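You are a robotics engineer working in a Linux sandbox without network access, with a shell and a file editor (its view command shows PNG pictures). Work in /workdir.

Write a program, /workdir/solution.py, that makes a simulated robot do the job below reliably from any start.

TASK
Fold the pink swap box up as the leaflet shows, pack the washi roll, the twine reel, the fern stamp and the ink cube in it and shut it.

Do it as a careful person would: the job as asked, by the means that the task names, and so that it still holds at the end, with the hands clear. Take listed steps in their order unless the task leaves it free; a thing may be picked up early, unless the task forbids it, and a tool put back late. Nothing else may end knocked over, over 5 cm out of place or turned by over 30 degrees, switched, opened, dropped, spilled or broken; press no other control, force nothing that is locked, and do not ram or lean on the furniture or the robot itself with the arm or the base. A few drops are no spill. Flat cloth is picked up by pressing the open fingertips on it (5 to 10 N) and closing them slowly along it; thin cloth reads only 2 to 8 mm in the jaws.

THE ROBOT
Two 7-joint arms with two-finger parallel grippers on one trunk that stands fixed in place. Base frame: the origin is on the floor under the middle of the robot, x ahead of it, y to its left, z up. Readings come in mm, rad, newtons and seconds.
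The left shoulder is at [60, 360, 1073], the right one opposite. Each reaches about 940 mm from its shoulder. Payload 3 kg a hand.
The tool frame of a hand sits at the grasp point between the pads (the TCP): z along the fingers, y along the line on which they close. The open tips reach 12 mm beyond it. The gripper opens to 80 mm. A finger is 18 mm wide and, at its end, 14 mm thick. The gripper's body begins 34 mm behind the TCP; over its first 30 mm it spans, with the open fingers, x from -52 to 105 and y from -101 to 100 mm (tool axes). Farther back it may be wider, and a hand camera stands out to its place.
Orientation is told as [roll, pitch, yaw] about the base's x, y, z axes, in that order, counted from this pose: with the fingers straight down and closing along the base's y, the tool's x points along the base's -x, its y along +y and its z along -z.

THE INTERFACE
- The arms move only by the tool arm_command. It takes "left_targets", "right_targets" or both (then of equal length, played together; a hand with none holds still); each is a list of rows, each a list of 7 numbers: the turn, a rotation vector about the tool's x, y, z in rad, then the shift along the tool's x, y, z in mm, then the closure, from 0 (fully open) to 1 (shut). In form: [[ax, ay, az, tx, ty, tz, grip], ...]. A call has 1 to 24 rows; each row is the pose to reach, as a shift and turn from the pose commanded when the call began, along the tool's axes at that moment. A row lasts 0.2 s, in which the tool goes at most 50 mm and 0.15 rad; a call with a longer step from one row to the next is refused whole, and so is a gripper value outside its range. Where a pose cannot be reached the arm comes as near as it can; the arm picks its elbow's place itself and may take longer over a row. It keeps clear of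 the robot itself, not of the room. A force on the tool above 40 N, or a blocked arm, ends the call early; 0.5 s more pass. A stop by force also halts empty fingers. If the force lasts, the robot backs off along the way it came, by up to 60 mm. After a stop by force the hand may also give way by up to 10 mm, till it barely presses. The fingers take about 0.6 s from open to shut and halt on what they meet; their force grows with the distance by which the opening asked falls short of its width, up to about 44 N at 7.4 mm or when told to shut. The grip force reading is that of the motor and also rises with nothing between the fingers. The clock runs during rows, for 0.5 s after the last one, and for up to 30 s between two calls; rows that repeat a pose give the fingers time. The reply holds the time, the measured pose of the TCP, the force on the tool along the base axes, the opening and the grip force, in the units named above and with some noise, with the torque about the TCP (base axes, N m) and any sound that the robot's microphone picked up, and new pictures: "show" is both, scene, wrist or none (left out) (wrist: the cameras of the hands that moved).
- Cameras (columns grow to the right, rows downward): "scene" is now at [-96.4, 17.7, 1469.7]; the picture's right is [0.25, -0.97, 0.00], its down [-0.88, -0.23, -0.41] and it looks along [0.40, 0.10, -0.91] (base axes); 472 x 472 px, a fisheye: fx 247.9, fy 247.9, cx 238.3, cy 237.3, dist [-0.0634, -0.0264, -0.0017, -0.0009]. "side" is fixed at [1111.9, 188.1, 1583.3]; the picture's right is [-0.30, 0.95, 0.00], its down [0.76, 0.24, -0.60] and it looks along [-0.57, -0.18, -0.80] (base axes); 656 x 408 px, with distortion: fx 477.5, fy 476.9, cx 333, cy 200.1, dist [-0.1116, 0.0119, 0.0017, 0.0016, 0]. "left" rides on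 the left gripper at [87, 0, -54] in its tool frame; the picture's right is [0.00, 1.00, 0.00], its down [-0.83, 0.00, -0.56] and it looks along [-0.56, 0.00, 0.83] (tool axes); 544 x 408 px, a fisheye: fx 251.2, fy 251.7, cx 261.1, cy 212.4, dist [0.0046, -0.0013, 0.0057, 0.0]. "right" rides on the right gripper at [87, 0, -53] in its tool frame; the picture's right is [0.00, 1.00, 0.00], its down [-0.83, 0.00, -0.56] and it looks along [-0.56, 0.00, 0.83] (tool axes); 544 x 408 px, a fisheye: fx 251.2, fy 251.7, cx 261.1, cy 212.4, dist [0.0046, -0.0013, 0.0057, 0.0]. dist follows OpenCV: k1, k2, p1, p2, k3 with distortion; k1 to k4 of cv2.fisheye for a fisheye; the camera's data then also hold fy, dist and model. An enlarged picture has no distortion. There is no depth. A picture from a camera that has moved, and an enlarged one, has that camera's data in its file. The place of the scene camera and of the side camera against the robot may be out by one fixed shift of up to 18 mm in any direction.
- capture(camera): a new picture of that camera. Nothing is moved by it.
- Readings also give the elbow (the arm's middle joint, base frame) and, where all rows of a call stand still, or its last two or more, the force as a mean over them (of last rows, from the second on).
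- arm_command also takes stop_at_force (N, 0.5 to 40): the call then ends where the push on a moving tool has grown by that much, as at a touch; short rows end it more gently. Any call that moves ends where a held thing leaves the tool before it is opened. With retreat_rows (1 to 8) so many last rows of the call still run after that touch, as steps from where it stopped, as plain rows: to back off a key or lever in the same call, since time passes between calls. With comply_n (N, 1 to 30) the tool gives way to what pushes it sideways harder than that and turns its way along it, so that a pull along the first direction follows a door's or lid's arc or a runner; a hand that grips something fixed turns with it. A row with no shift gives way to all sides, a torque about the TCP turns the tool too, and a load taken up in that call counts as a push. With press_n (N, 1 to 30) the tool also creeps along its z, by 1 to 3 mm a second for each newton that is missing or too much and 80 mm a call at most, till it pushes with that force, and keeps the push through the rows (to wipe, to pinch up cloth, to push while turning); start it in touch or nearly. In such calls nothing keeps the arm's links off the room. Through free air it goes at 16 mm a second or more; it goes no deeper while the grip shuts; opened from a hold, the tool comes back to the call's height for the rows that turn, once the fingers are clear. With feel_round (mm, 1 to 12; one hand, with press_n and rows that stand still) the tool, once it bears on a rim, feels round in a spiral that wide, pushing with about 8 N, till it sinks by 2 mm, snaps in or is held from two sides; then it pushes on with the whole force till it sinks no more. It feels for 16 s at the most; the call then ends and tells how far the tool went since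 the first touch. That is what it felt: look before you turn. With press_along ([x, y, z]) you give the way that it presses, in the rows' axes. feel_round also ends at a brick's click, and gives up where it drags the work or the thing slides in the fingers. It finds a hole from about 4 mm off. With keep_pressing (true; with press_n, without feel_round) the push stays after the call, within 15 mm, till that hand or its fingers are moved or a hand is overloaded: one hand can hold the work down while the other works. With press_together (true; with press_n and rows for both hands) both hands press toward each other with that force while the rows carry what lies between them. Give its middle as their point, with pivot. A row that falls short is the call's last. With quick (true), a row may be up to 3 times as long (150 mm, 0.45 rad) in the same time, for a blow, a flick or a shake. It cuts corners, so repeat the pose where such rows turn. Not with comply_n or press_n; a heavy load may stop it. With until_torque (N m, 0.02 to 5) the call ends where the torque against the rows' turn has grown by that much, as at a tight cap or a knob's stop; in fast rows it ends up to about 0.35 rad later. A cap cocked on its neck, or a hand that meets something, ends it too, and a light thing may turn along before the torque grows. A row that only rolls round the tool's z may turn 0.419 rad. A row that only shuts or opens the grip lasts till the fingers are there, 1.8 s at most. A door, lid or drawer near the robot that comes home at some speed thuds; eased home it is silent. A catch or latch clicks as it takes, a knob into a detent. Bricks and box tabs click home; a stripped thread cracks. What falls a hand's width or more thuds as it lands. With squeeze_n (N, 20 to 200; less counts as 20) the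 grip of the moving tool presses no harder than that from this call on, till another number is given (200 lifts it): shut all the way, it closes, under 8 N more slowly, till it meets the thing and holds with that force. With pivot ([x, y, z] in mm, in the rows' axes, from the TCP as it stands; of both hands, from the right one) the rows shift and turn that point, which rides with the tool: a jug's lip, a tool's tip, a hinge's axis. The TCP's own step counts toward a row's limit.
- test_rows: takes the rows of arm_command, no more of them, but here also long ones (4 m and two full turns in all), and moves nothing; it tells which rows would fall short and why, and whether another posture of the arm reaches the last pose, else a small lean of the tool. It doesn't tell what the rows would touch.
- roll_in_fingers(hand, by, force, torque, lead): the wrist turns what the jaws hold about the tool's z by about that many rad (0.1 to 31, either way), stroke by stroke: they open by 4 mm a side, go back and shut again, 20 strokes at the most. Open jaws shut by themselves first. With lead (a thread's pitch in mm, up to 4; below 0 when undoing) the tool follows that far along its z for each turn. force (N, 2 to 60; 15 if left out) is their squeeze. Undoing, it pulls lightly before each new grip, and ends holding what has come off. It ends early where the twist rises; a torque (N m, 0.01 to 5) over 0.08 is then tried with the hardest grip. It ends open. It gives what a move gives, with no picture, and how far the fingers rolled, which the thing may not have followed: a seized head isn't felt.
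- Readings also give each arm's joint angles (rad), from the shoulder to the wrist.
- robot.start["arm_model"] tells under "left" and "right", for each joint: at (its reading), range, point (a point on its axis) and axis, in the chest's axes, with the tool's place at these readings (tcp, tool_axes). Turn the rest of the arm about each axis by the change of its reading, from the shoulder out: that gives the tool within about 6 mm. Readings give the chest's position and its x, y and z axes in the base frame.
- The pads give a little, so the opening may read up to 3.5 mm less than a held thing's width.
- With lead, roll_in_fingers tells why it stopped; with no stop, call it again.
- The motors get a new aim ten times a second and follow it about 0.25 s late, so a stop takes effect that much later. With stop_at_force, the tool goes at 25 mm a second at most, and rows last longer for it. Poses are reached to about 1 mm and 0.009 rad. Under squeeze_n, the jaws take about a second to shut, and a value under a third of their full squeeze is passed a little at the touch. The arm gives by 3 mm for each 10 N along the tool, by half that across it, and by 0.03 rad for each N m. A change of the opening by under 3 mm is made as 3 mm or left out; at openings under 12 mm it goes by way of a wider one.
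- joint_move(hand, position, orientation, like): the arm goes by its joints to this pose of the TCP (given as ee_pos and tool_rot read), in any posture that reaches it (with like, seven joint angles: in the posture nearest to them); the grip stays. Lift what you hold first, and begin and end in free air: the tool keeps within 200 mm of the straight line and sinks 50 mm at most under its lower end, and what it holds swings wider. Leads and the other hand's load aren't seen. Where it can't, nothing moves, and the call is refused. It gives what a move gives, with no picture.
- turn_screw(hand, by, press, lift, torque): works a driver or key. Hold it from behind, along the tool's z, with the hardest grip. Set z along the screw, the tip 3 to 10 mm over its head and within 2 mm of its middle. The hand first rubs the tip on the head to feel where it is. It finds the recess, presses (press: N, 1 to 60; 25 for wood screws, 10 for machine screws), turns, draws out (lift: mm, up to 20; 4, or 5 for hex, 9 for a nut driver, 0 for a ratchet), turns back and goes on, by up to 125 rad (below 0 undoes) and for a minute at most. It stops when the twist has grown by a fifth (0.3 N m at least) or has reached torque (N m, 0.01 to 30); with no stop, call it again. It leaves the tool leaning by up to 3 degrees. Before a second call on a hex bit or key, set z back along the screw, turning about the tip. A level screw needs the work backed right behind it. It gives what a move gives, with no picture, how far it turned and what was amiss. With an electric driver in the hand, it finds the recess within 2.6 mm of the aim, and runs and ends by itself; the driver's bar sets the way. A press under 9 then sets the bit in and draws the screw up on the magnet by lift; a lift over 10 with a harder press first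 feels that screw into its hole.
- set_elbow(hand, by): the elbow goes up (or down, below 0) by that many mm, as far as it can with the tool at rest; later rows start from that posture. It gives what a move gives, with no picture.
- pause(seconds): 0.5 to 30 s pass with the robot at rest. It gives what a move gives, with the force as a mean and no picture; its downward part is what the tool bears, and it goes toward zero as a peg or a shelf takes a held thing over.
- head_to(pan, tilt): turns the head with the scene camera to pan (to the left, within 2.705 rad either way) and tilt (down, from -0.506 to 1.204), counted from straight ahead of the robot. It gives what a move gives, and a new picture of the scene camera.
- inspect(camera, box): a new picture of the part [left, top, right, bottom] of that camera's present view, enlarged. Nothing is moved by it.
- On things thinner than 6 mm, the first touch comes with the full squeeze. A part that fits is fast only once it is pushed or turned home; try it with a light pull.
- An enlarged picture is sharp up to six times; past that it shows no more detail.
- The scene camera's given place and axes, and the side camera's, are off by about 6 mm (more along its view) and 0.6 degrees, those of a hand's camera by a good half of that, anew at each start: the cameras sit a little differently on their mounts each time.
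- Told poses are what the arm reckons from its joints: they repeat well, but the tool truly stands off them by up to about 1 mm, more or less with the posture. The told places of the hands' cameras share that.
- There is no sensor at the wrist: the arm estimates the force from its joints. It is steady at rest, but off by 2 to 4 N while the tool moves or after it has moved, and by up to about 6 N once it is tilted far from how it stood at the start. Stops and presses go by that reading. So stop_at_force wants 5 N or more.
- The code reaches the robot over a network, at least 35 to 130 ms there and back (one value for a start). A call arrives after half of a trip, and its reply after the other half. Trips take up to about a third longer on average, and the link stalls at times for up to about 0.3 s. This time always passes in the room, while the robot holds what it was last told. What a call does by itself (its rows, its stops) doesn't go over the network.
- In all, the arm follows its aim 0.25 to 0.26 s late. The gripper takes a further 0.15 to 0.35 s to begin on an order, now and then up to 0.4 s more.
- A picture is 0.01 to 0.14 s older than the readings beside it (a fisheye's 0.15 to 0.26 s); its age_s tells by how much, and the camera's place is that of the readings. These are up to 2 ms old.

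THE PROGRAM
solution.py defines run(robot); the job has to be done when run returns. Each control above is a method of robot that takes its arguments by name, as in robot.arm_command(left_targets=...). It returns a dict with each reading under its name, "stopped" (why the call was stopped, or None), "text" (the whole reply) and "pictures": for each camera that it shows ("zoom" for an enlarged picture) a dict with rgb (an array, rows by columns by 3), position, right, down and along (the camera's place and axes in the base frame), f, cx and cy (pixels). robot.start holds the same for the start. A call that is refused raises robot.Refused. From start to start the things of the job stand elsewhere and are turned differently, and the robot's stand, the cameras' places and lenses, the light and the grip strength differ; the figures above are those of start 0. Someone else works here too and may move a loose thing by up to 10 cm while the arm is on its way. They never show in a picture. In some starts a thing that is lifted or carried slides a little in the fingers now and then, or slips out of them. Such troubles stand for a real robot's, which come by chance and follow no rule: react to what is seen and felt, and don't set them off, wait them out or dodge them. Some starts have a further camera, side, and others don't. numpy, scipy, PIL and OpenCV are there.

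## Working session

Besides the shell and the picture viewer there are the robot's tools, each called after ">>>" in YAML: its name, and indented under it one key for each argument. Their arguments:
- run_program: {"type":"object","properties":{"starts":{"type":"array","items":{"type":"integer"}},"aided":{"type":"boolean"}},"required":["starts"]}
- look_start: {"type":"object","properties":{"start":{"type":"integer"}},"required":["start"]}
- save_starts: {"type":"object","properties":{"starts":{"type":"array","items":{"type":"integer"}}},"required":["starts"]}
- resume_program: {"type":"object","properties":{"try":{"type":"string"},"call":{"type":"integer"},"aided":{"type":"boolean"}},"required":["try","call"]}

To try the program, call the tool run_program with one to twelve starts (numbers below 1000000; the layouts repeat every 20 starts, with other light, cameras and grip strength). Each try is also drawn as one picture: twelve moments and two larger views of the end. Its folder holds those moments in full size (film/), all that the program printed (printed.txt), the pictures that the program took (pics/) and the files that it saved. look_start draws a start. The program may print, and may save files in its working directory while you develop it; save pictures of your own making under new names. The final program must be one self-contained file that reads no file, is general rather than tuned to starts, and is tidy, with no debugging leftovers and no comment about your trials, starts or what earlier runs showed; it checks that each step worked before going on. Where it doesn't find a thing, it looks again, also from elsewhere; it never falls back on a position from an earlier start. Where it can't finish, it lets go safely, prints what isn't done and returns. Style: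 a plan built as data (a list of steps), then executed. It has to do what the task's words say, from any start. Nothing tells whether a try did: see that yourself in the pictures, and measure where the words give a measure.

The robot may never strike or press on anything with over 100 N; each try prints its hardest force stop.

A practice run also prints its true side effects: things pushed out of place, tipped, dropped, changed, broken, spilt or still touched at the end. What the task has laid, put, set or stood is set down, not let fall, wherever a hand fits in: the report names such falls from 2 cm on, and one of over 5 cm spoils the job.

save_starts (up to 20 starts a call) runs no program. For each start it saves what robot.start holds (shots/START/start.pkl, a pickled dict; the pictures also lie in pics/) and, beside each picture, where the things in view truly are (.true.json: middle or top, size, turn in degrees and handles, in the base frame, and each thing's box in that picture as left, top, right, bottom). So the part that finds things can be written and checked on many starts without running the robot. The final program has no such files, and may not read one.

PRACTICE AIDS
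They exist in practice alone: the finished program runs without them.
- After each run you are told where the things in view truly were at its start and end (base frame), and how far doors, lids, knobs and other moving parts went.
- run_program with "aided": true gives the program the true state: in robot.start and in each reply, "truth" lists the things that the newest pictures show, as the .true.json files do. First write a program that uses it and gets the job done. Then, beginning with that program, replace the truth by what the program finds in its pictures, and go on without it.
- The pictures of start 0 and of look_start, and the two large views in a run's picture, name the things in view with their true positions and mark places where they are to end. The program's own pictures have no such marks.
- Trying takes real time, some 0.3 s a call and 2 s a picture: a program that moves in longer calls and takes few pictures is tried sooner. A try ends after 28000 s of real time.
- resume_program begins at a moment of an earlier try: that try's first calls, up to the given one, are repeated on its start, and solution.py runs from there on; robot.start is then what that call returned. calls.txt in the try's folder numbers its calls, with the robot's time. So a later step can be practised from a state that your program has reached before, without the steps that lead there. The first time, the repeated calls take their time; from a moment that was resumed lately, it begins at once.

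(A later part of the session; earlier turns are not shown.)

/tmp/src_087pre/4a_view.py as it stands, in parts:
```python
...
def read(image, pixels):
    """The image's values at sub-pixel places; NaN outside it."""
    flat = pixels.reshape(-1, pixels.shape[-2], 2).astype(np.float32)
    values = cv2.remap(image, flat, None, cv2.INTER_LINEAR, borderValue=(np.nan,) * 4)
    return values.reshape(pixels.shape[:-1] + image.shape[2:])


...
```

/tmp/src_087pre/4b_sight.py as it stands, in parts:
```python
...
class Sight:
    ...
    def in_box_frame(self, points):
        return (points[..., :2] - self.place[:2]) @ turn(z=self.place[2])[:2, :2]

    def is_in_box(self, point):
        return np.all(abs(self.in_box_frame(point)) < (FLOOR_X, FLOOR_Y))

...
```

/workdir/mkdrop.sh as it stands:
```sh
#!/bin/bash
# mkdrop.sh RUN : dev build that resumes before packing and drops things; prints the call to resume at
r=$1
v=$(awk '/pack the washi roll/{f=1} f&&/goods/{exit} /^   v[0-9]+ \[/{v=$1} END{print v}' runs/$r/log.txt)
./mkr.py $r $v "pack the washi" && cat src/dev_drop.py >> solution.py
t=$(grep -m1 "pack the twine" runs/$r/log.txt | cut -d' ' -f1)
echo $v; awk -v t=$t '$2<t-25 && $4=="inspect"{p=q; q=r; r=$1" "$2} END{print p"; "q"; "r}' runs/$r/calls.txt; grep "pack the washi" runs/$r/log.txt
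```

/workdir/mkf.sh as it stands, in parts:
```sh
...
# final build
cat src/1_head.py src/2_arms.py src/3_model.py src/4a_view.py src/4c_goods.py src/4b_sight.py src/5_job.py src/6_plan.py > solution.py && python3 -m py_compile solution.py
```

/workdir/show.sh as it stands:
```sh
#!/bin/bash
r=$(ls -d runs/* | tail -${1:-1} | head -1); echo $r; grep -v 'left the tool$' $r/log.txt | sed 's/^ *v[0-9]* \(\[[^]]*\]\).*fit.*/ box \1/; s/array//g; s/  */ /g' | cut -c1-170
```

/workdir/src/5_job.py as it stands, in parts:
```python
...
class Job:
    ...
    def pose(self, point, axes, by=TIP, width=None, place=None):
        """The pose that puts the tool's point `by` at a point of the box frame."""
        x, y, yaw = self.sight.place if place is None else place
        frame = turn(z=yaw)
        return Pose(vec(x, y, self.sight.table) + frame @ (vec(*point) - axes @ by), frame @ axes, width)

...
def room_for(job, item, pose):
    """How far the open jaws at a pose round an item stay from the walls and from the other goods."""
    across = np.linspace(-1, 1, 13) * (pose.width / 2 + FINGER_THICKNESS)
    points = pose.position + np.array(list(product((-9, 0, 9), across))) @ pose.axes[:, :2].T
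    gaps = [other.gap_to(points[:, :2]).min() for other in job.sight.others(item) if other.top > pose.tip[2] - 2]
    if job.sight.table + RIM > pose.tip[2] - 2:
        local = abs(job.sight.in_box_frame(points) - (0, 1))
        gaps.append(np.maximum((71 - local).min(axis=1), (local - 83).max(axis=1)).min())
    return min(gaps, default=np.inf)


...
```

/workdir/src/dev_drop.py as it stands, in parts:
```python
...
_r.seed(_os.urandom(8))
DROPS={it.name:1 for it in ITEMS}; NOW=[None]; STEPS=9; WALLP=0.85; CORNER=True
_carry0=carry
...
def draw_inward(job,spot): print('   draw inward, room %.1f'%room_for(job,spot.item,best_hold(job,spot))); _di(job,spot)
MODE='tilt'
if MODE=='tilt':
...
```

>>> resume_program:
  try: "068_start136"
  call: 461
  aided: true

```text
start 136: the program ran to its end; ended at 1271 s after 284 calls; force stops 0; side effects: none; picture: runs/088_start136/film.png
truly, at the start (base frame, mm): pink swap box middle [589.0, 172.0, 761.0], turned 13.0 degrees; washi roll middle [621.0, -97.0, 774.0], turned -87.0 degrees; pink swap box inside top [588.0, 174.0, 763.0], turned 13.0 degrees; twine reel middle [625.0, -177.0, 779.0], turned -87.0 degrees; fern stamp middle [541.0, -100.0, 775.0], turned -83.0 degrees; ink cube middle [545.0, -180.0, 774.0], turned -92.0 degrees; pink swap box left back ear middle [473.0, 248.0, 761.0], turned to 0.0 degrees (shut 90.0, open 0.0); cream goods tray middle [583.0, -138.0, 766.0], turned -87.0 degrees; pink swap box back wall middle [565.0, 270.0, 761.0], turned to -0.0 degrees (shut 90.0, open 0.0); pink swap box left side middle [495.0, 150.0, 761.0], turned to 0.0 degrees (shut 90.0, open 0.0); pink swap box left lid wing middle [459.0, 346.0, 761.0], turned to 0.0 degrees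 (shut 90.0, open 0.0); pink swap box lid middle [543.0, 363.0, 761.0], turned to 0.0 degrees (shut 90.0, open 0.0); pink swap box right back ear middle [658.0, 292.0, 761.0], turned to 0.0 degrees (shut 90.0, open 0.0); pink swap box right side middle [682.0, 195.0, 761.0], turned to 0.0 degrees (shut 90.0, open 0.0); journal cover middle [832.0, -235.0, 799.0], turned to -0.0 degrees (shut 0.0, open 192.0); pink swap box left front ear middle [519.0, 50.0, 761.0], turned to -0.0 degrees (shut 90.0, open 0.0)
truly, at the end (base frame, mm): pink swap box middle [536.0, 138.0, 761.0], turned -3.0 degrees; washi roll middle [510.0, 175.0, 773.0], turned -106.0 degrees; pink swap box inside top [536.0, 139.0, 763.0], turned -3.0 degrees; twine reel middle [567.0, 145.0, 781.0], turned -93.0 degrees; fern stamp middle [565.0, 110.0, 774.0], turned -3.0 degrees; ink cube middle [504.0, 116.0, 773.0], turned -93.0 degrees; pink swap box wall top middle [531.0, 62.0, 804.0], turned to 92.9 degrees (shut 90.0, open 0.0); pink swap box front wall middle [531.0, 58.0, 783.0], turned to 89.3 degrees (shut 90.0, open 0.0); pink swap box inner wall middle [531.0, 66.0, 783.0], turned to 86.1 degrees (shut 90.0, open 0.0); pink swap box left front ear middle [484.0, 65.0, 783.0], turned to 89.5 degrees (shut 90.0, open 0.0); pink swap box lid flap middle [532.0, 73.0, 781.0], turned to 102.6 degrees (shut 90.0, open 0.0); cream goods tray middle [583.0, -138.0, 766.0], turned -88.0 degrees; pink swap box lid middle [536.0, 142.0, 801.0], turned to 92.3 degrees (shut 90.0, open 0.0); pink swap box back wall middle [541.0, 216.0, 783.0], turned to 90.6 degrees (shut 90.0, open 0.0); pink swap box left back ear middle [491.0, 216.0, 783.0], turned to 90.1 degrees (shut 90.0, open 0.0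); pink swap box right back ear middle [590.0, 210.0, 783.0], turned to 90.1 degrees (shut 90.0, open 0.0)
truly, parts that move: pink swap box left back ear turns from 90 (shut) to 0 (open) degrees: 0 at the start, 0 to 90.1 on the way, 90.1 at the end; pink swap box back wall turns from 90 (shut) to 0 (open) degrees: -0 at the start, -0 to 90.6 on the way, 90.6 at the end; pink swap box left side turns from 90 (shut) to 0 (open) degrees: 0 at the start, 0 to 89.6 on the way, 89.5 at the end; pink swap box left lid wing turns from 90 (shut) to 0 (open) degrees: 0 at the start, 0 to 108.3 on the way, 87.5 at the end; pink swap box lid turns from 90 (shut) to 0 (open) degrees: 0 at the start, 0 to 92.3 on the way, 92.3 at the end; pink swap box right back ear turns from 90 (shut) to 0 (open) degrees: 0 at the start, 0 to 90.1 on the way, 90.1 at the end; pink swap box right side turns from 90 (shut) to 0 (open) degrees: 0 at the start, 0 to 89.6 on the way, 89.5 at the end; journal cover turns from 0 (shut) to 192 (open) degrees: -0 at the start, -0 to -0 on the way, -0 at the end
Trouble in "pack the washi roll": left the tool
Trouble in "pack the twine reel": left the tool
Trouble in "pack the fern stamp": left the tool
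Trouble in "pack the ink cube": left the tool
The box part is done
```

```bash
cd /workdir; ./show.sh | head -70
```

```text
runs/088_start136
 box [522.8 68.9 0.7]
803 pack the washi roll
803 slide the box into place
 box [533.5 59.1 0.4]
 v3 goods washi 0 0.90 [ 1. 1. -0.9] tilt 0
 move washi roll h20 slot yaw 90 w 61 room 19 [ 87.4 -155.7]
 TILTED washi roll
 box [533.3 59.2 0.4]
 v5 trace washi 0.53 (([ 2.8, -0.4, 7.4]), 'at', ([ 97.5, -155.9]), 27, 'tilt', 90) 0.6s
 v6 goods washi 0 0.23 [ -6.7 40.6 -13.9] 0.81 [ 0.8 0.6 -1.4] tilt 90
 topple
 box [533.2 59.1 0.4]
 v8 trace washi 0.56 (([-4.7, 1.4, 5.9]), 'at', ([ 67.7, -148.6]), 14, 'tilt', 180) 0.6s
 v9 goods washi 0 0.91 [ 1.3 1.4 -0.9] 0.36 [ -0.7 -11.1 11.6] tilt 180
 move washi roll h20 slot yaw 56 w 61 room 8 [ 69. -147.2]
 v10 goods washi 0 0.85 [1.9 0.4 0.1] tilt 180
 box [533.4 59.2 0.4]
910 pack the twine reel
 v12 goods twine 0 0.94 [ 1.5 -0.5 -0.9] tilt 0
 move twine reel h30 slot yaw 90 w 52 room 24 [ 90.3 -236.3]
 TILTED twine reel
 box [533.2 59. 0.5]
 v14 trace twine 0.48 (([ 4.6, 2.9, -4.8]), 'at', ([ 93.9, -237.8]), 22, 'tilt', 90) 0.5s
 v15 goods twine 0 0.53 [ 0.1 26.9 -3.9] 0.90 [ 1.6 1.4 -0.9] tilt 90
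 move twine reel h36 slot yaw 92 w 46 room 32 [ 95.4 -236.4]
 v16 goods twine 0 0.23 [ 0.9 29.2 -2.9] 0.73 [1.9 1.2 0.1] tilt 90
 box [534.7 59.4 0.6]
975 pack the fern stamp
 v18 goods fern 0 0.86 [ 2. 1. -0.9] tilt 0
 move fern stamp h22 slot yaw 96 w 50 room 53 [ 5.5 -158.5]
 TILTED fern stamp
 box [534.7 59.7 0.6]
 v20 trace fern 0.64 (([ 1.7, 0.7, -0.7]), 'at', ([ 9.6, -157.8]), 28, 'tilt', 90) 0.6s
 v21 goods fern 0 0.38 [ 2.2 8.2 -13.9] 0.69 [ 1.7 6.7 -8.1] 0.71 [ 1.7 0.2 -1.1] 0.37 [ -0.3 1.2 -13.9] tilt 90
 topple
 box [534.9 59.6 0.7]
 v23 trace fern 0.81 (([-3.6, 1.4, 5.1]), 'at', ([ 43.3, -160.1]), 15, 'tilt', 0) 0.5s
 v24 goods fern 0 0.87 [ 0.9 0.4 -0.9] 0.53 [ 0.4 -5.1 4.9] 0.49 [ -0.1 -18.1 11.9] 0.26 [ 0.4 -10.1 -0.9] tilt 0
 move fern stamp h22 slot yaw 177 w 50 room 28 [ 44.1 -159.8]
 v25 goods fern 0 0.67 [0.2 1. 0.1] tilt 0
 box [534.8 59.7 0.6]
1060 pack the ink cube
 v27 goods ink c 0 0.88 [ 1.5 1. -0.4] tilt 0
 move ink cube h21 slot yaw 87 w 49 room 99 [ 10.1 -238.9]
 TILTED ink cube
 box [534.7 60.1 0.6]
 v29 trace ink c 0.46 (([-1.1, 3.8, 3.5]), 'at', ([ -13.2, -233.9]), 14, 'tilt', 180) 0.5s
 v30 goods ink c 0 0.36 [-0.6 28.3 -0.4] 0.61 [-0.6 -3.7 5.6] 0.86 [-0.1 0.3 -0.4] tilt 180
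 move ink cube h21 slot yaw 92 w 49 room 99 [ -13.3 -233.6]
 v31 goods ink c 0 0.44 [3.5 0.7 0.6] 0.39 [2. 4.2 6.6] 0.59 [2. 0.7 0.6] tilt 180
 box [534.8 60. 0.6]
1128 slide the box into place
 box [533.1 146.7 0.6]
1149 press the front wall level again
 box [533. 147. 0.6]
1175 bring the lid over, wings inside
 box [536.3 143.5 -3.4]
1231 shut the lid, tuck inside
 box [536.4 139.3 -3.5]
The box part is done
```

```bash
cd /workdir; sed -i "s/^MODE='tilt'/MODE='drop'/" src/dev_drop.py; ./mkdrop.sh 068_start140
```

```text
v20
446 769.0; 449 777.0; 460 791.8
769 pack the washi roll
```

>>> resume_program:
  try: "068_start140"
  call: 446
  aided: true

```text
start 140: the program ran to its end; ended at 1501 s after 492 calls; force stops 0; side effects: none; picture: runs/089_start140/film.png
truly, at the start (base frame, mm): pink swap box middle [646.0, 144.0, 761.0], turned -1.0 degrees; washi roll middle [679.0, -223.0, 774.0], turned -100.0 degrees; pink swap box inside top [646.0, 146.0, 763.0], turned -1.0 degrees; twine reel middle [665.0, -301.0, 779.0], turned -100.0 degrees; fern stamp middle [601.0, -209.0, 775.0], turned -96.0 degrees; ink cube middle [587.0, -287.0, 774.0], turned -105.0 degrees; box leaflet middle [855.0, 217.0, 883.0], turned -89.0 degrees; pink swap box right side middle [742.0, 143.0, 761.0], turned to 0.0 degrees (shut 90.0, open 0.0); pink swap box back wall middle [647.0, 245.0, 761.0], turned to -0.0 degrees (shut 90.0, open 0.0); pink swap box right back ear middle [743.0, 243.0, 761.0], turned to 0.0 degrees (shut 90.0, open 0.0); pink swap box left side middle [551.0, 145.0, 761.0], turned to 0.0 degrees (shut 90.0, open 0.0); pink swap box front wall middle [645.0, 43.0, 761.0], turned to -0.0 degrees (shut 90.0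, open 0.0); pink swap box left back ear middle [552.0, 245.0, 761.0], turned to 0.0 degrees (shut 90.0, open 0.0); pink swap box right front ear middle [741.0, 40.0, 761.0], turned to -0.0 degrees (shut 90.0, open 0.0); pink swap box wall top middle [645.0, 19.0, 761.0], turned to 0.0 degrees (shut 90.0, open 0.0); pink swap box left front ear middle [550.0, 42.0, 761.0], turned to -0.0 degrees (shut 90.0, open 0.0)
truly, at the end (base frame, mm): pink swap box middle [582.0, 63.0, 761.0], turned -2.0 degrees; washi roll middle [553.0, 109.0, 773.0], turned -26.0 degrees; pink swap box inside top [582.0, 65.0, 763.0], turned -2.0 degrees; twine reel middle [609.0, 131.0, 778.0], turned -170.0 degrees; fern stamp middle [602.0, 94.0, 774.0], turned -172.0 degrees; ink cube middle [627.0, 62.0, 773.0], turned -177.0 degrees; pink swap box lid flap middle [590.0, 330.0, 799.0], turned to 90.1 degrees (shut 90.0, open 0.0); pink swap box wall top middle [580.0, -13.0, 805.0], turned to 84.9 degrees (shut 90.0, open 0.0); pink swap box lid middle [588.0, 259.0, 773.0], turned to 4.0 degrees (shut 90.0, open 0.0); pink swap box left lid wing middle [509.0, 262.0, 787.0], turned to 56.5 degrees (shut 90.0, open 0.0); pink swap box right lid wing middle [666.0, 258.0, 787.0], turned to 55.6 degrees (shut 90.0, open 0.0); pink swap box front wall middle [580.0, -16.0, 783.0], turned to 89.3 degrees (shut 90.0, open 0.0); pink swap box inner wall middle [580.0, -9.0, 784.0], turned to 94.1 degrees (shut 90.0, open 0.0); pink swap box back wall middle [585.0, 164.0, 763.0], turned to 3.0 degrees (shut 90.0, open 0.0); pink swap box right back ear middle [635.0, 144.0, 783.0], turned to 75.5 degrees (shut 90.0, open 0.0); cream goods tray middle [632.0, -254.0, 766.0], turned -100.0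 degrees
truly, parts that move: pink swap box right side turns from 90 (shut) to 0 (open) degrees: 0 at the start, 0 to 90.4 on the way, 90.3 at the end; pink swap box back wall turns from 90 (shut) to 0 (open) degrees: -0 at the start, -0.1 to 8.2 on the way, 3 at the end; pink swap box right back ear turns from 90 (shut) to 0 (open) degrees: 0 at the start, 0 to 88.3 on the way, 75.5 at the end; pink swap box left side turns from 90 (shut) to 0 (open) degrees: 0 at the start, 0 to 89.1 on the way, 88.9 at the end; pink swap box front wall turns from 90 (shut) to 0 (open) degrees: -0 at the start, -0 to 89.5 on the way, 89.3 at the end; pink swap box left back ear turns from 90 (shut) to 0 (open) degrees: 0 at the start, 0 to 88.9 on the way, 88.7 at the end; pink swap box right front ear turns from 90 (shut) to 0 (open) degrees: -0 at the start, -0 to 89.6 on the way, 89.5 at the end; pink swap box wall top turns from 90 (shut) to 0 (open) degrees: 0 at the start, 0 to 86.8 on the way, 84.9 at the end
Trouble in "pack the washi roll": left the tool
Trouble in "pack the twine reel": left the tool
Trouble in "pack the fern stamp": left the tool
Trouble in "pack the ink cube": left the tool
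Trouble in "pack the ink cube": the box seems to have been moved
Trouble in "pack the ink cube": the fingers met something beside the ink cube
Trouble in "pack the ink cube": the fingers met something beside the ink cube
Trouble in "pack the ink cube": the fingers met something beside the ink cube
Trouble in "pack the ink cube": the fingers met something beside the ink cube
Trouble in "pack the ink cube": the card is not where the hand was to hold it
Trouble in "pack the ink cube": the fingers met something beside the ink cube
Trouble in "pack the ink cube": the card is not where the hand was to hold it
Not done pack the ink cube
```

```bash
cd /workdir; ./show.sh | head -120
```

```text
runs/089_start140
 box [542.1 67.7 -1.4]
772 pack the washi roll
772 slide the box into place
 box [581.2 61.9 -0.3]
 v3 goods washi 0 0.89 [-1. 0.5 -0.3] tilt 0
 move washi roll h20 slot yaw 90 w 61 room 16 [ 98.5 -283.9]
 DROP washi roll still at [-45. -49.]
 box [581.2 61. -0.3]
 v5 trace washi 0.66 (([4.1, 1.2, 3.7]), 'at', ([-45. , -47.3]), 13, 'tilt', 0) 0.5s
 v6 goods washi 0 0.34 [-0.9 -0.3 0.7] 0.47 [ -0.9 -12.3 13.2] tilt 0
 draw inward, room -3.9
 box [581.6 61.3 -0.4]
 v8 trace washi 0.78 (([-0.5, -3.1, 5.3]), 'at', ([-37.4, -26.6]), 13, 'tilt', 0) 0.5s
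 v9 goods washi 0 0.79 [-1. -1.1 0.7] 0.42 [ 7.5 -7.6 13.2] tilt 0
 move washi roll h20 slot yaw 147 w 55 room 3 [-38.4 -27.6]
 v10 goods washi 0 0.84 [ 0.4 -0.5 0.7] tilt 0
 box [580.4 58.9 -0.4]
876 pack the twine reel
 v12 goods twine 0 0.94 [-1.5 -0.5 -0.3] tilt 0
 move twine reel h30 slot yaw 90 w 52 room 21 [ 85.7 -359.7]
 DROP twine reel still at [-51. -50.]
 box [580.5 58.8 -0.4]
 v14 trace twine 0.65 (([3. , 0.6, 1.7]), 'at', ([-52.1, -51.1]), 18, 'tilt', 0) 0.4s
 v15 goods twine 0 0.53 [0. 1.1 0.7] 0.48 [22.5 -6.4 3.7] tilt 0
 draw inward, room -2.9
 box [580.5 58.3 -0.5]
 v17 trace twine 0.75 (([-2.4, -1.2, 2.5]), 'at', ([-43.3, -25.7]), 18, 'tilt', 0) 0.6s
 v18 goods twine 0 0.72 [ 0.6 -1.2 0.7] 0.41 [-16.9 16.8 3.7] tilt 0
 move twine reel h30 slot yaw 24 w 46 room 5 [-42.7 -26.9]
 v19 goods twine 0 0.75 [-2.1 1.6 0.7] tilt 0
 box [580.4 58. -0.5]
972 pack the fern stamp
 v21 goods fern 0 0.78 [-2. 0.5 -0.3] tilt 0
 move fern stamp h22 slot yaw 82 w 50 room 52 [ 21. -266.3]
 DROP fern stamp still at [-49. -44.]
 box [580.1 58.4 -0.6]
 v23 trace fern 0.65 (([ 9.3, -1.6, 2.8]), 'at', ([-47.5, -50. ]), 14, 'tilt', 0) 0.6s
 v24 goods fern 0 0.36 [-0.7 0.9 0.7] 0.43 [-0.2 -5.1 6.4] 0.38 [ 3.3 -18.6 13.4] 0.31 [ 2.3 -25.6 0.7] tilt 0
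 draw inward, room -2.2
 box [580.4 58.8 -0.7]
 v26 trace fern 0.75 (([ 2. , -1. , 3.3]), 'at', ([-41. , -26.3]), 14, 'tilt', 0) 0.4s
 v27 goods fern 0 0.61 [-1. 1. 0.7] 0.48 [ -2.5 -12. 6.4] 0.51 [-11. -15. 13.4] 0.34 [-18. -32.5 0.7] tilt 0
 move fern stamp ball home yaw 34 w 68 room 2 [-34.1 -23.8]
 box [578. 54.9 -0.8]
 v29 trace fern 0.65 (([-2.7, 5.6, 2.1]), 'at', ([ 11.8, -265.8]), 15, 'tilt', 0) 0.5s
 v30 goods fern 0 0.79 [-1.2 0.6 -0.3] 0.47 [-2.2 -5.9 5.4] 0.41 [ -0.2 -19.4 12.4] 0.26 [-1.7 -9.9 -0.3] tilt 0
 move fern stamp h22 slot yaw 3 w 50 room 18 [ 10.7 -265.2]
 v31 goods fern 0 0.79 [-1.3 1. 0.7] tilt 0
 box [578.5 55.4 -0.8]
1097 pack the ink cube
 v33 goods ink c 0 0.89 [-1.5 0.5 0.2] tilt 0
 move ink cube h21 slot yaw 75 w 49 room 99 [ 10.8 -341.8]
 DROP ink cube still at [ 48. -52.]
 box [578.1 55.3 -0.9]
 v35 trace ink c 0.64 (([ 4. , -1.3, -4.9]), 'at', ([ 48.7, -52.6]), 33, 'tilt', 12) 0.4s
 v36 goods ink c 0 0.38 [ 1. 21.7 -18.8] 0.31 [ 5. 34.7 -12.8] 0.12 [-22. 22.2 -18.8] tilt 12
 draw inward, room -2.7
 box [577.2 55.4 -0.9]
 v38 trace ink c 0.60 (([ 3.9, -3.6, 0.9]), 'at', ([ 43.5, -48.7]), 20, 'tilt', 90) 0.4s
 v39 goods ink c 0 0.35 [-12.1 27.9 -5.8] 0.34 [-1.1 0.4 0.2] 0.22 [11.4 27.4 -5.8] tilt 90
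 move ink cube ball home yaw 88 w 67 room -4 [ 47.5 -52.3]
Trouble in "pack the ink cube": the box seems to have been moved
 box [567.2 57.6 -1.6]
1194 slide the box into place
 box [581.6 61.3 -0.4]
 v42 trace ink c 0.67 (([-1.1, -1.9, 0.6]), 'at', ([ 55.7, -48.9]), 20, 'tilt', 90) 0.4s
 v43 goods ink c 0 0.34 [-20.1 31.6 -5.8] 0.33 [-2.6 0.6 0.2] 0.23 [-1.1 26.6 -5.8] tilt 90
 draw inward, room -4.6
 box [578.9 64.1 -2.4]
 v45 trace ink c 0.63 (([-4.1, 4.2, -1.8]), 'at', ([ 53.6, -35.9]), 22, 'tilt', 54) 0.4s
 v46 goods ink c 0 0.49 [-10.1 -0.8 -7.8] 0.33 [-5.6 -5.3 -1.8] 0.24 [-6.6 -1.3 -7.8] tilt 54
 move ink cube ball home yaw 124 w 57 room -5 [ 53. -36.7]
Trouble in "pack the ink cube": the fingers met something beside the ink cube
 box [579.5 63.9 -2.1]
 v48 trace ink c 0.63 (([-1.3, 3.2, -2. ]), 'at', ([ 53.9, -35.9]), 22, 'tilt', 54) 0.4s
 v49 goods ink c 0 0.30 [-28.8 27.7 -7.8] 0.29 [-15.3 -3.3 -1.8] 0.17 [-17.3 1.7 -7.8] tilt 54
 draw inward, room -3.4
 box [579.6 64. -2.1]
 v51 trace ink c 0.75 (([-25.4, -2.4, 6.9]), 'at', ([ 49.4, -26.2]), 13, 'tilt', 0) 0.6s
 v52 goods ink c 0 0.64 [-1.4 -1.9 1.2] 0.29 [ 2.1 -19.4 7.2] 0.28 [-66.4 38.6 1.2] tilt 0
 move ink cube ball home yaw 134 w 61 room -15 [ 24.1 -29.5]
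Trouble in "pack the ink cube": the fingers met something beside the ink cube
 box [579.7 64.2 -2.1]
 v54 trace ink c 0.75 (([-25.7, -1.8, 7. ]), 'at', ([ 49.3, -26.4]), 13, 'tilt', 0) 0.5s
 v55 goods ink c 0 0.64 [-2.2 -0.8 1.2] 0.30 [ 1.3 -18.3 7.2] 0.28 [-66.2 39.2 1.2] tilt 0
 draw inward, room -15.0
 box [580. 64.3 -2. ]
 v57 trace ink c 0.76 (([-22.7, -14.7, 7.1]), 'at', ([ 46.5, -13.6]), 13, 'tilt', 0) 0.4s
 v58 goods ink c 0 0.66 [-1.2 -1.7 1.2] 0.27 [-40.2 24.8 7.2] 0.31 [-58.7 26.3 1.2] tilt 0
 move ink cube ball home yaw 128 w 67 room -15 [ 24.3 -29.2]
Trouble in "pack the ink cube": the fingers met something beside the ink cube
 box [579.8 64.1 -2. ]
 v60 trace ink c 0.77 (([-22.5, -14.8, 7. ]), 'at', ([ 46.7, -13.5]), 13, 'tilt', 0) 0.4s
 v61 goods ink c 0 0.67 [-1.5 -1.8 1.2] 0.27 [-41. 23.7 7.2] 0.31 [-58.5 26.2 1.2] tilt 0
 draw inward, room -15.2
 box [579.7 64. -2.1]
 v63 trace ink c 0.84 (([-17.8, -23.9, 7.6]), 'at', ([45.4, -0.3]), 13, 'tilt', 0) 0.4s
 v64 goods ink c 0 0.68 [-1.3 -0.9 1.2] 0.28 [ 1.7 -19.9 7.2] 0.18 [ 4.7 -34.9 1.2] tilt 0
 move ink cube ball home yaw 87 w 67 room -14 [ 28.5 -24.9]
Trouble in "pack the ink cube": the fingers met something beside the ink cube
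 box [580.3 63.9 -2. ]
 v66 trace ink c 0.84 (([-18.3, -24. , 7.6]), 'at', ([45.8, -0.3]), 13, 'tilt', 0) 0.4s
 v67 goods ink c 0 0.69 [-2.3 -1.5 1.2] 0.28 [ 1.7 -19.5 7.2] 0.17 [ 4.7 -35. 1.2] tilt 0
 draw inward, room -14.3
Trouble in "pack the ink cube": the card is not where the hand was to hold it
 box [580.5 64.9 -2. ]
 v69 trace ink c 0.84 (([-18.1, -22.9, 7.6]), 'at', ([45.5, -1.3]), 13, 'tilt', 0) 0.4s
 v70 goods ink c 0 0.69 [-1.6 -0.9 1.2] 0.28 [ 1.9 -18.9 7.2] 0.18 [ 3.9 -34.9 1.2] tilt 0
 move ink cube ball home yaw 88 w 67 room -14 [ 28.2 -24.8]
Trouble in "pack the ink cube": the fingers met something beside the ink cube
 box [581.6 63.7 -1.7]
 v72 trace ink c 0.84 (([-18.2, -23.8, 7.4]), 'at', ([45.5, -0.4]), 13, 'tilt', 0) 0.4s
 v73 goods ink c 0 0.69 [-2.2 -1.3 1.2] 0.28 [ 2.3 -20.3 7.2] 0.17 [ 4.8 -35.8 1.2] tilt 0
 draw inward, room -14.5
Trouble in "pack the ink cube": the card is not where the hand was to hold it
 box [582. 63.3 -1.7]
Not done pack the ink cube
```

View /workdir/runs/089_start140/film.png

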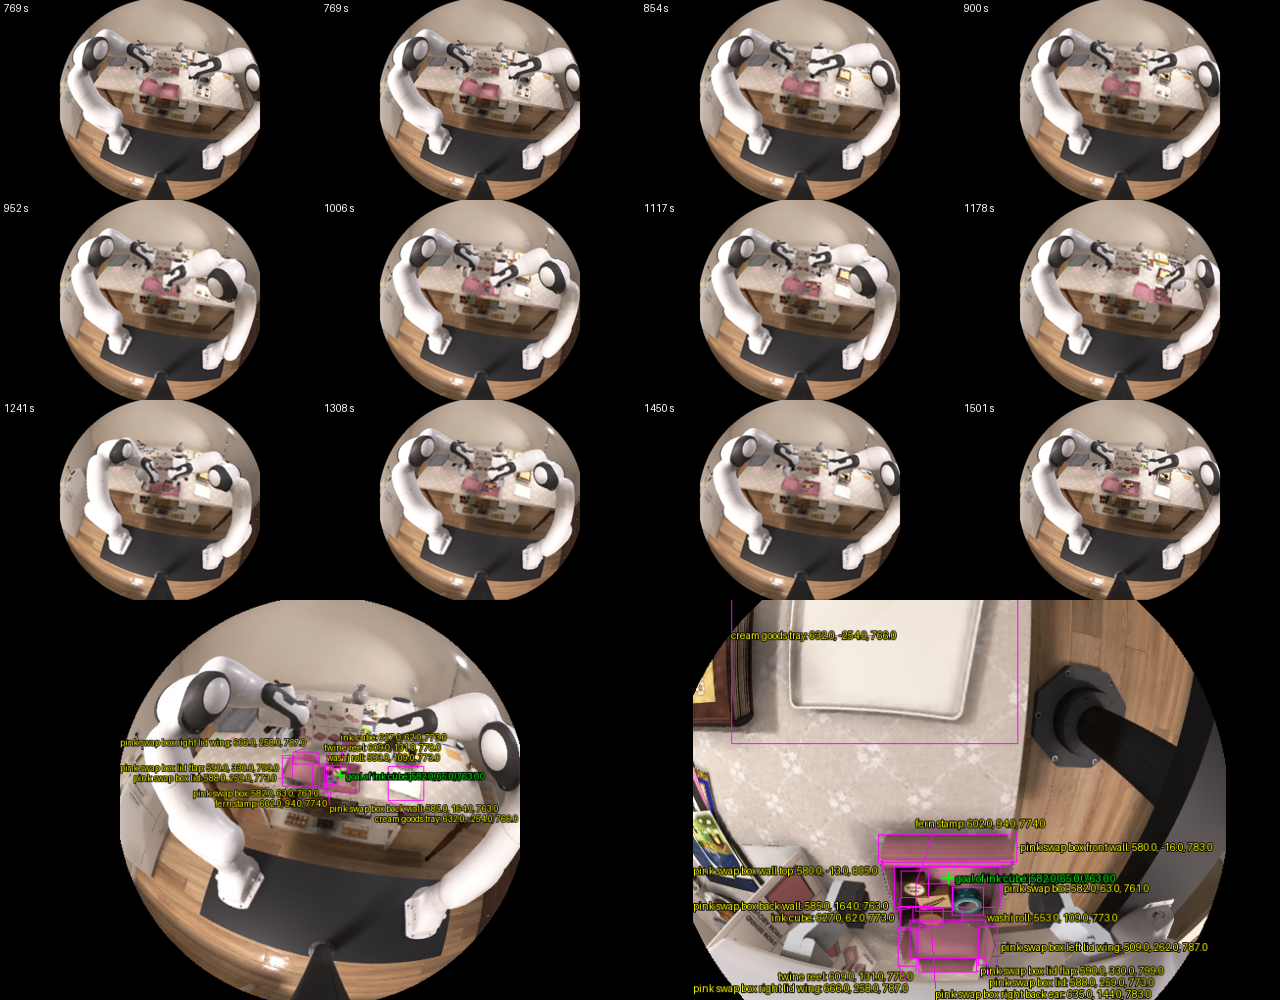

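```bash
cd /workdir; for r in runs/0[5-8]*; do if grep -q "shut\|Not done" $r/printed.txt 2>/dev/null; then n=$(grep -c "left the tool" $r/printed.txt); c=$(wc -l < $r/calls.txt); echo -n "${r#runs/}:$n "; fi; done; echo; grep -H "left the tool" runs/0[5-7]*/printed.txt runs/08[01]*/printed.txt | cut -c1-130 | head -40
```

```text
050_start0:0 051_start0:0 052_start0:0 053_start0:0 054_start103:0 054_start104:0 054_start105:1 054_start107:0 054_start111:0 054_start115:0 055_start124:0 056_start123:0 056_start126:0 056_start135:0 056_start144:0 057_start113:0 057_start126:0 057_start135:0 057_start144:0 058_start121:0 058_start130:0 058_start133:0 058_start146:0 059_start122:0 059_start134:0 059_start150:0 059_start166:0 060_start125:1 060_start127:0 060_start134:1 060_start166:0 061_start166:0 065_start128:0 065_start129:0 065_start131:0 065_start132:0 067_start131:0 068_start132:0 068_start136:0 068_start137:0 068_start138:0 068_start139:0 068_start140:0 068_start149:0 068_start151:0 069_start1000:0 069_start1001:0 069_start1002:1 069_start1003:0 069_start1004:0 069_start1005:0 069_start1006:0 069_start1007:0 069_start1008:0 069_start1009:0 070_start1007:1 070_start1010:0 070_start1011:0 070_start1012:0 070_start1013:0 070_start1014:0 070_start1015:0 070_start1016:0 070_start1017:0 070_start1018:0 070_start1019:0 073_start108268:1 073_start20400:0 073_start219389:0 073_start31521:0 073_start42642:1 073_start53763:0 073_start64884:0 073_start75905:0 073_start86026:0 073_start97147:0 074_start140:5 075_start140:5 076_start140:5 077_start140:3 080_start1007:0 080_start108268:0 080_start42642:0 081_start300010:0 081_start311131:0 081_start322252:0 081_start333373:0 081_start344494:1 081_start355515:0 081_start366636:0 081_start377757:0 081_start388878:0 081_start399999:0 082_start140:2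 083_start140:4 084_start136:7 085_start136:1 087_start136:2 089_start140:4 
runs/054_start105/printed.txt:Trouble in "pack the washi roll": stopped in row 14 (right hand): the held thing left the tool; the 
runs/060_start125/printed.txt:Trouble in "pack the twine reel": stopped in row 3 (right hand): the held thing left the tool; the c
runs/060_start134/printed.txt:Trouble in "pack the fern stamp": stopped in row 1 (right hand): the held thing left the tool; the c
runs/069_start1002/printed.txt:Trouble in "pack the fern stamp": stopped in row 3 (right hand): the held thing left the tool; the 
runs/070_start1007/printed.txt:Trouble in "pack the washi roll": stopped in row 3 (right hand): the held thing left the tool; the 
runs/073_start108268/printed.txt:Trouble in "pack the washi roll": stopped in row 4 (right hand): the held thing left the tool; th
runs/073_start42642/printed.txt:Trouble in "pack the ink cube": stopped in row 2 (right hand): the held thing left the tool; the c
runs/074_start140/printed.txt:Trouble in "pack the washi roll": left the tool
runs/074_start140/printed.txt:Trouble in "pack the washi roll": left the tool
runs/074_start140/printed.txt:Trouble in "pack the twine reel": left the tool
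runs/074_start140/printed.txt:Trouble in "pack the fern stamp": left the tool
runs/074_start140/printed.txt:Trouble in "pack the fern stamp": left the tool
runs/075_start140/printed.txt:Trouble in "pack the washi roll": left the tool
runs/075_start140/printed.txt:Trouble in "pack the washi roll": left the tool
runs/075_start140/printed.txt:Trouble in "pack the twine reel": left the tool
runs/075_start140/printed.txt:Trouble in "pack the twine reel": left the tool
runs/075_start140/printed.txt:Trouble in "pack the fern stamp": left the tool
runs/076_start140/printed.txt:Trouble in "pack the washi roll": left the tool
runs/076_start140/printed.txt:Trouble in "pack the washi roll": left the tool
runs/076_start140/printed.txt:Trouble in "pack the twine reel": left the tool
runs/076_start140/printed.txt:Trouble in "pack the twine reel": left the tool
runs/076_start140/printed.txt:Trouble in "pack the fern stamp": left the tool
runs/077_start140/printed.txt:Trouble in "pack the washi roll": left the tool
runs/077_start140/printed.txt:Trouble in "pack the washi roll": left the tool
runs/077_start140/printed.txt:Trouble in "pack the twine reel": left the tool
runs/081_start344494/printed.txt:Trouble in "pack the fern stamp": stopped in row 8 (right hand): the held thing left the tool; th
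```

```bash
cd /workdir; python3 - <<'EOF'
p='src/5_job.py'; s=open(p).read()
s=s.replace("""        local = abs(job.sight.in_box_frame(points) - (0, 1))
        gaps.append(np.maximum((71 - local).min(axis=1), (local - 83).max(axis=1)).min())
""","""        out = abs(job.sight.in_box_frame(points) - (0, 1)).max(axis=1)
        gaps.append(71 - out.max() if job.sight.is_in_box(pose.position) else out.min() - 83)
""")
open(p,'w').write(s)
EOF
sed -i 's/CORNER=True/CORNER=False/; s/STEPS=9;/STEPS=4;/' src/dev_drop.py; ./mkdrop.sh 060_start134
```

```text
v21
426 751.9; 429 760.3; 439 774.9
752 pack the washi roll
```

>>> resume_program:
  try: "060_start134"
  call: 426
  aided: true

```text
start 134: the program ran to its end; ended at 1076 s after 223 calls; force stops 0; side effects: none; picture: runs/090_start134/film.png
truly, at the start (base frame, mm): pink swap box middle [599.0, 263.0, 761.0], turned -5.0 degrees; washi roll middle [631.0, -8.0, 774.0], turned -92.0 degrees; pink swap box inside top [599.0, 265.0, 763.0], turned -5.0 degrees; twine reel middle [628.0, -88.0, 779.0], turned -92.0 degrees; fern stamp middle [551.0, -5.0, 775.0], turned -88.0 degrees; ink cube middle [548.0, -85.0, 774.0], turned -97.0 degrees; box leaflet middle [815.0, 350.0, 883.0], turned -90.0 degrees; pink swap box right side middle [694.0, 255.0, 761.0], turned to 0.0 degrees (shut 90.0, open 0.0); pink swap box back wall middle [608.0, 364.0, 761.0], turned to -0.0 degrees (shut 90.0, open 0.0); pink swap box left side middle [504.0, 272.0, 761.0], turned to 0.0 degrees (shut 90.0, open 0.0); pink swap box front wall middle [590.0, 163.0, 761.0], turned to -0.0 degrees (shut 90.0, open 0.0); pink swap box wall top middle [588.0, 138.0, 761.0], turned to 0.0 degrees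 (shut 90.0, open 0.0); pink swap box right back ear middle [703.0, 354.0, 761.0], turned to 0.0 degrees (shut 90.0, open 0.0); cream goods tray middle [589.0, -46.0, 766.0], turned -92.0 degrees; pink swap box right front ear middle [685.0, 152.0, 761.0], turned to -0.0 degrees (shut 90.0, open 0.0); pink swap box left back ear middle [513.0, 371.0, 761.0], turned to 0.0 degrees (shut 90.0, open 0.0)
truly, at the end (base frame, mm): pink swap box middle [533.0, 138.0, 761.0], turned 0.0 degrees; washi roll middle [503.0, 176.0, 773.0], turned 119.0 degrees; pink swap box inside top [533.0, 140.0, 763.0], turned 0.0 degrees; twine reel middle [565.0, 177.0, 778.0], turned 157.0 degrees; fern stamp middle [561.0, 115.0, 774.0], turned 1.0 degrees; ink cube middle [503.0, 115.0, 773.0], turned -89.0 degrees; pink swap box lid flap middle [531.0, 404.0, 802.0], turned to 90.0 degrees (shut 90.0, open 0.0); pink swap box lid middle [531.0, 334.0, 775.0], turned to 3.9 degrees (shut 90.0, open 0.0); pink swap box wall top middle [533.0, 62.0, 805.0], turned to 86.6 degrees (shut 90.0, open 0.0); pink swap box left lid wing middle [453.0, 334.0, 789.0], turned to 56.1 degrees (shut 90.0, open 0.0); pink swap box right lid wing middle [611.0, 335.0, 788.0], turned to 53.5 degrees (shut 90.0, open 0.0); cream goods tray middle [587.0, -51.0, 766.0], turned -92.0 degrees; pink swap box front wall middle [533.0, 59.0, 783.0], turned to 89.3 degrees (shut 90.0, open 0.0); pink swap box inner wall middle [533.0, 66.0, 784.0], turned to 92.4 degrees (shut 90.0, open 0.0); pink swap box left front ear middle [486.0, 62.0, 783.0], turned to 89.5 degrees (shut 90.0, open 0.0); pink swap box right front ear middle [581.0, 63.0, 783.0], turned to 89.5 degrees (shut 90.0, open 0.0)
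truly, parts that move: pink swap box right side turns from 90 (shut) to 0 (open) degrees: 0 at the start, 0 to 140.3 on the way, 89.1 at the end; pink swap box back wall turns from 90 (shut) to 0 (open) degrees: -0 at the start, -1.1 to 8.4 on the way, 4 at the end; pink swap box left side turns from 90 (shut) to 0 (open) degrees: 0 at the start, 0 to 140 on the way, 89.1 at the end; pink swap box front wall turns from 90 (shut) to 0 (open) degrees: -0 at the start, -0 to 90.7 on the way, 89.3 at the end; pink swap box wall top turns from 90 (shut) to 0 (open) degrees: 0 at the start, 0 to 98 on the way, 86.6 at the end; pink swap box right back ear turns from 90 (shut) to 0 (open) degrees: 0 at the start, -12.4 to 151.6 on the way, 88.2 at the end; pink swap box right front ear turns from 90 (shut) to 0 (open) degrees: -0 at the start, -12.5 to 151 on the way, 89.5 at the end; pink swap box left back ear turns from 90 (shut) to 0 (open) degrees: 0 at the start, -11.8 to 150.7 on the way, 88.2 at the end
Trouble in "pack the washi roll": left the tool
Trouble in "pack the twine reel": left the tool
Trouble in "pack the fern stamp": stopped in row 6 (right hand): the held thing left the tool; the commanded pose is now the measured one
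Trouble in "pack the ink cube": left the tool
The box part is done
```

```bash
cd /workdir; ./show.sh | grep -v "^ box" | head -70
```

```text
runs/090_start134
756 pack the washi roll
756 slide the box into place
 v3 goods washi 0 0.89 [-0.5 -0.5 -0.5] tilt 0
 move washi roll h20 slot yaw 90 w 61 room 18 [ 97.2 -147. ]
 DROP washi roll still at [ -5. -57.]
 v5 trace washi 0.76 (([-1.6, 0.7, 2.9]), 'at', ([-6.1, -9.7]), 13, 'tilt', 180) 0.6s
 v6 goods washi 0 0.88 [-1.1 -1.3 0.5] 0.47 [ -2.1 -11.8 13. ] tilt 180
 move washi roll h20 slot yaw 90 w 61 room 20 [ -7.2 -11. ]
 v7 goods washi 0 0.84 [1.5 0.2 0.5] tilt 180
827 pack the twine reel
 v9 goods twine 0 0.94 [-0.5 -0.5 -0.5] tilt 0
 move twine reel h30 slot yaw 90 w 52 room 23 [ 93.6 -227.2]
 DROP twine reel moving at [19. -0.]
 v11 trace twine 0.74 (([-0.5, 0.4, 2.1]), 'at', ([ 11.9, -29.5]), 18, 'tilt', 0) 0.5s
 v12 goods twine 0 0.84 [ 0. -1.6 0.5] 0.42 [ 4. 21.4 3.5] tilt 0
 move twine reel h30 slot yaw 90 w 52 room 20 [ 11.9 -31.1]
 v13 goods twine 0 0.75 [-2.5 0. 0.5] tilt 0
878 pack the fern stamp
 v15 goods fern 0 0.82 [-0.5 -1. -0.5] tilt 0
 move fern stamp h22 slot yaw 92 w 50 room 51 [ 17.3 -144.6]
Trouble in "pack the fern stamp": stopped in row 6 (right hand): the held thing left the tool; the commanded pose is now the measured one
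 v17 trace fern 0.81 (([-1.8, 4.9, 1.3]), 'at', ([ 9.9, -125.7]), 19, 'tilt', 11) 0.5s
 v18 goods fern 0 0.59 [-0.3 0.9 -4.5] 0.32 [ -2.8 -15.1 1.2] 0.36 [ 0.2 -21.1 8.2] 0.30 [-16.8 44.4 -4.5] tilt 11
 move fern stamp ball home yaw 90 w 78 room 30 [ 8.1 -120.8]
 v20 trace fern 0.77 (([-1.7, 0.4, 4.2]), 'at', ([ 17.9, -148.9]), 15, 'tilt', 0) 0.6s
 v21 goods fern 0 0.83 [-0.2 -1.1 -0.5] 0.41 [ -4.7 -14.6 5.2] 0.48 [ 0.8 -20.6 12.2] 0.28 [ -0.2 -10.1 -0.5] tilt 0
 move fern stamp h22 slot yaw 92 w 50 room 46 [ 17.7 -150. ]
 v22 goods fern 0 0.64 [ 2. -0.1 0.5] tilt 0
958 pack the ink cube
 v24 goods ink c 0 0.87 [-0.5 -1. -0. ] tilt 0
 move ink cube h21 slot yaw 82 w 49 room 99 [ 10.9 -230.1]
 DROP ink cube moving at [-30. -23.]
 v26 trace ink c 0.67 (([-1.4, -2.5, 1.9]), 'at', ([-20.4, -35.8]), 13, 'tilt', 0) 0.6s
 v27 goods ink c 0 0.69 [-1.9 -1. 1. ] 0.24 [18.1 -5. 7. ] 0.18 [-9.4 -2. 1. ] tilt 0
 draw inward, room -0.6
 v29 trace ink c 0.66 (([-1.7, -0.1, 2.2]), 'at', ([-16.3, -18. ]), 13, 'tilt', 0) 0.4s
 v30 goods ink c 0 0.58 [ 0.8 -1.6 1. ] 0.29 [-17.7 31.4 7. ] 0.33 [ 0.8 31.9 1. ] tilt 0
 move ink cube ball home yaw 150 w 67 room 6 [-18.1 -18. ]
 v32 trace ink c 0.21 (([-9.1, 5.8, -0.7]), 'at', ([ 10.8, -230.2]), 14, 'tilt', 0) 0.6s
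 v33 goods ink c 0 0.86 [-0.6 -0.7 -0. ] 0.37 [-1.6 -6.2 6. ] 0.28 [ 1.4 -14.2 -0. ] tilt 0
 move ink cube h21 slot yaw 102 w 49 room 99 [ 10.1 -230.9]
 v34 goods ink c 0 0.77 [ 2.1 -0.6 1. ] tilt 0
The box part is done
```

>>> resume_program:
  try: "060_start134"
  call: 426
  aided: true

```text
start 134: the program ran to its end; ended at 1040 s after 202 calls; force stops 0; side effects: none; picture: runs/091_start134/film.png
truly, at the start (base frame, mm): pink swap box middle [599.0, 263.0, 761.0], turned -5.0 degrees; washi roll middle [631.0, -8.0, 774.0], turned -92.0 degrees; pink swap box inside top [599.0, 265.0, 763.0], turned -5.0 degrees; twine reel middle [628.0, -88.0, 779.0], turned -92.0 degrees; fern stamp middle [551.0, -5.0, 775.0], turned -88.0 degrees; ink cube middle [548.0, -85.0, 774.0], turned -97.0 degrees; box leaflet middle [815.0, 350.0, 883.0], turned -90.0 degrees; pink swap box right side middle [694.0, 255.0, 761.0], turned to 0.0 degrees (shut 90.0, open 0.0); pink swap box back wall middle [608.0, 364.0, 761.0], turned to -0.0 degrees (shut 90.0, open 0.0); pink swap box left side middle [504.0, 272.0, 761.0], turned to 0.0 degrees (shut 90.0, open 0.0); pink swap box front wall middle [590.0, 163.0, 761.0], turned to -0.0 degrees (shut 90.0, open 0.0); pink swap box wall top middle [588.0, 138.0, 761.0], turned to 0.0 degrees (shut 90.0, open 0.0); pink swap box right back ear middle [703.0, 354.0, 761.0], turned to 0.0 degrees (shut 90.0, open 0.0); cream goods tray middle [589.0, -46.0, 766.0], turned -92.0 degrees; pink swap box right front ear middle [685.0, 152.0, 761.0], turned to -0.0 degrees (shut 90.0, open 0.0); pink swap box left back ear middle [513.0, 371.0, 761.0], turned to 0.0 degrees (shut 90.0, open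 0.0)
truly, at the end (base frame, mm): pink swap box middle [535.0, 142.0, 761.0], turned 1.0 degrees; washi roll middle [502.0, 178.0, 773.0], turned -9.0 degrees; pink swap box inside top [535.0, 144.0, 763.0], turned 1.0 degrees; twine reel middle [562.0, 179.0, 781.0], turned 1.0 degrees; fern stamp middle [567.0, 119.0, 780.0], turned -180.0 degrees; ink cube middle [509.0, 118.0, 780.0], turned 88.0 degrees; pink swap box lid flap middle [530.0, 401.0, 825.0], turned to 90.0 degrees (shut 90.0, open 0.0); pink swap box lid middle [531.0, 335.0, 788.0], turned to 6.5 degrees (shut 90.0, open 0.0); pink swap box left lid wing middle [453.0, 333.0, 802.0], turned to 56.1 degrees (shut 90.0, open 0.0); pink swap box right lid wing middle [611.0, 336.0, 802.0], turned to 53.5 degrees (shut 90.0, open 0.0); pink swap box wall top middle [536.0, 66.0, 805.0], turned to 86.5 degrees (shut 90.0, open 0.0); cream goods tray middle [590.0, -46.0, 766.0], turned -92.0 degrees; pink swap box front wall middle [536.0, 63.0, 783.0], turned to 89.3 degrees (shut 90.0, open 0.0); pink swap box inner wall middle [536.0, 70.0, 784.0], turned to 92.5 degrees (shut 90.0, open 0.0); pink swap box back wall middle [533.0, 243.0, 765.0], turned to 9.1 degrees (shut 90.0, open 0.0); pink swap box right back ear middle [583.0, 219.0, 783.0], turned to 88.2 degrees (shut 90.0, open 0.0)
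truly, parts that move: pink swap box right side turns from 90 (shut) to 0 (open) degrees: 0 at the start, 0 to 89.1 on the way, 88.8 at the end; pink swap box back wall turns from 90 (shut) to 0 (open) degrees: -0 at the start, -0 to 9.1 on the way, 9.1 at the end; pink swap box left side turns from 90 (shut) to 0 (open) degrees: 0 at the start, 0 to 89.1 on the way, 89.1 at the end; pink swap box front wall turns from 90 (shut) to 0 (open) degrees: -0 at the start, -0 to 89.4 on the way, 89.3 at the end; pink swap box wall top turns from 90 (shut) to 0 (open) degrees: 0 at the start, 0 to 87.4 on the way, 86.5 at the end; pink swap box right back ear turns from 90 (shut) to 0 (open) degrees: 0 at the start, 0 to 88.2 on the way, 88.2 at the end; pink swap box right front ear turns from 90 (shut) to 0 (open) degrees: -0 at the start, -0 to 89.5 on the way, 89.5 at the end; pink swap box left back ear turns from 90 (shut) to 0 (open) degrees: 0 at the start, 0 to 88.2 on the way, 88.2 at the end
Trouble in "pack the washi roll": left the tool
Trouble in "pack the twine reel": left the tool
Trouble in "pack the fern stamp": left the tool
Trouble in "pack the ink cube": left the tool
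The box part is done
```

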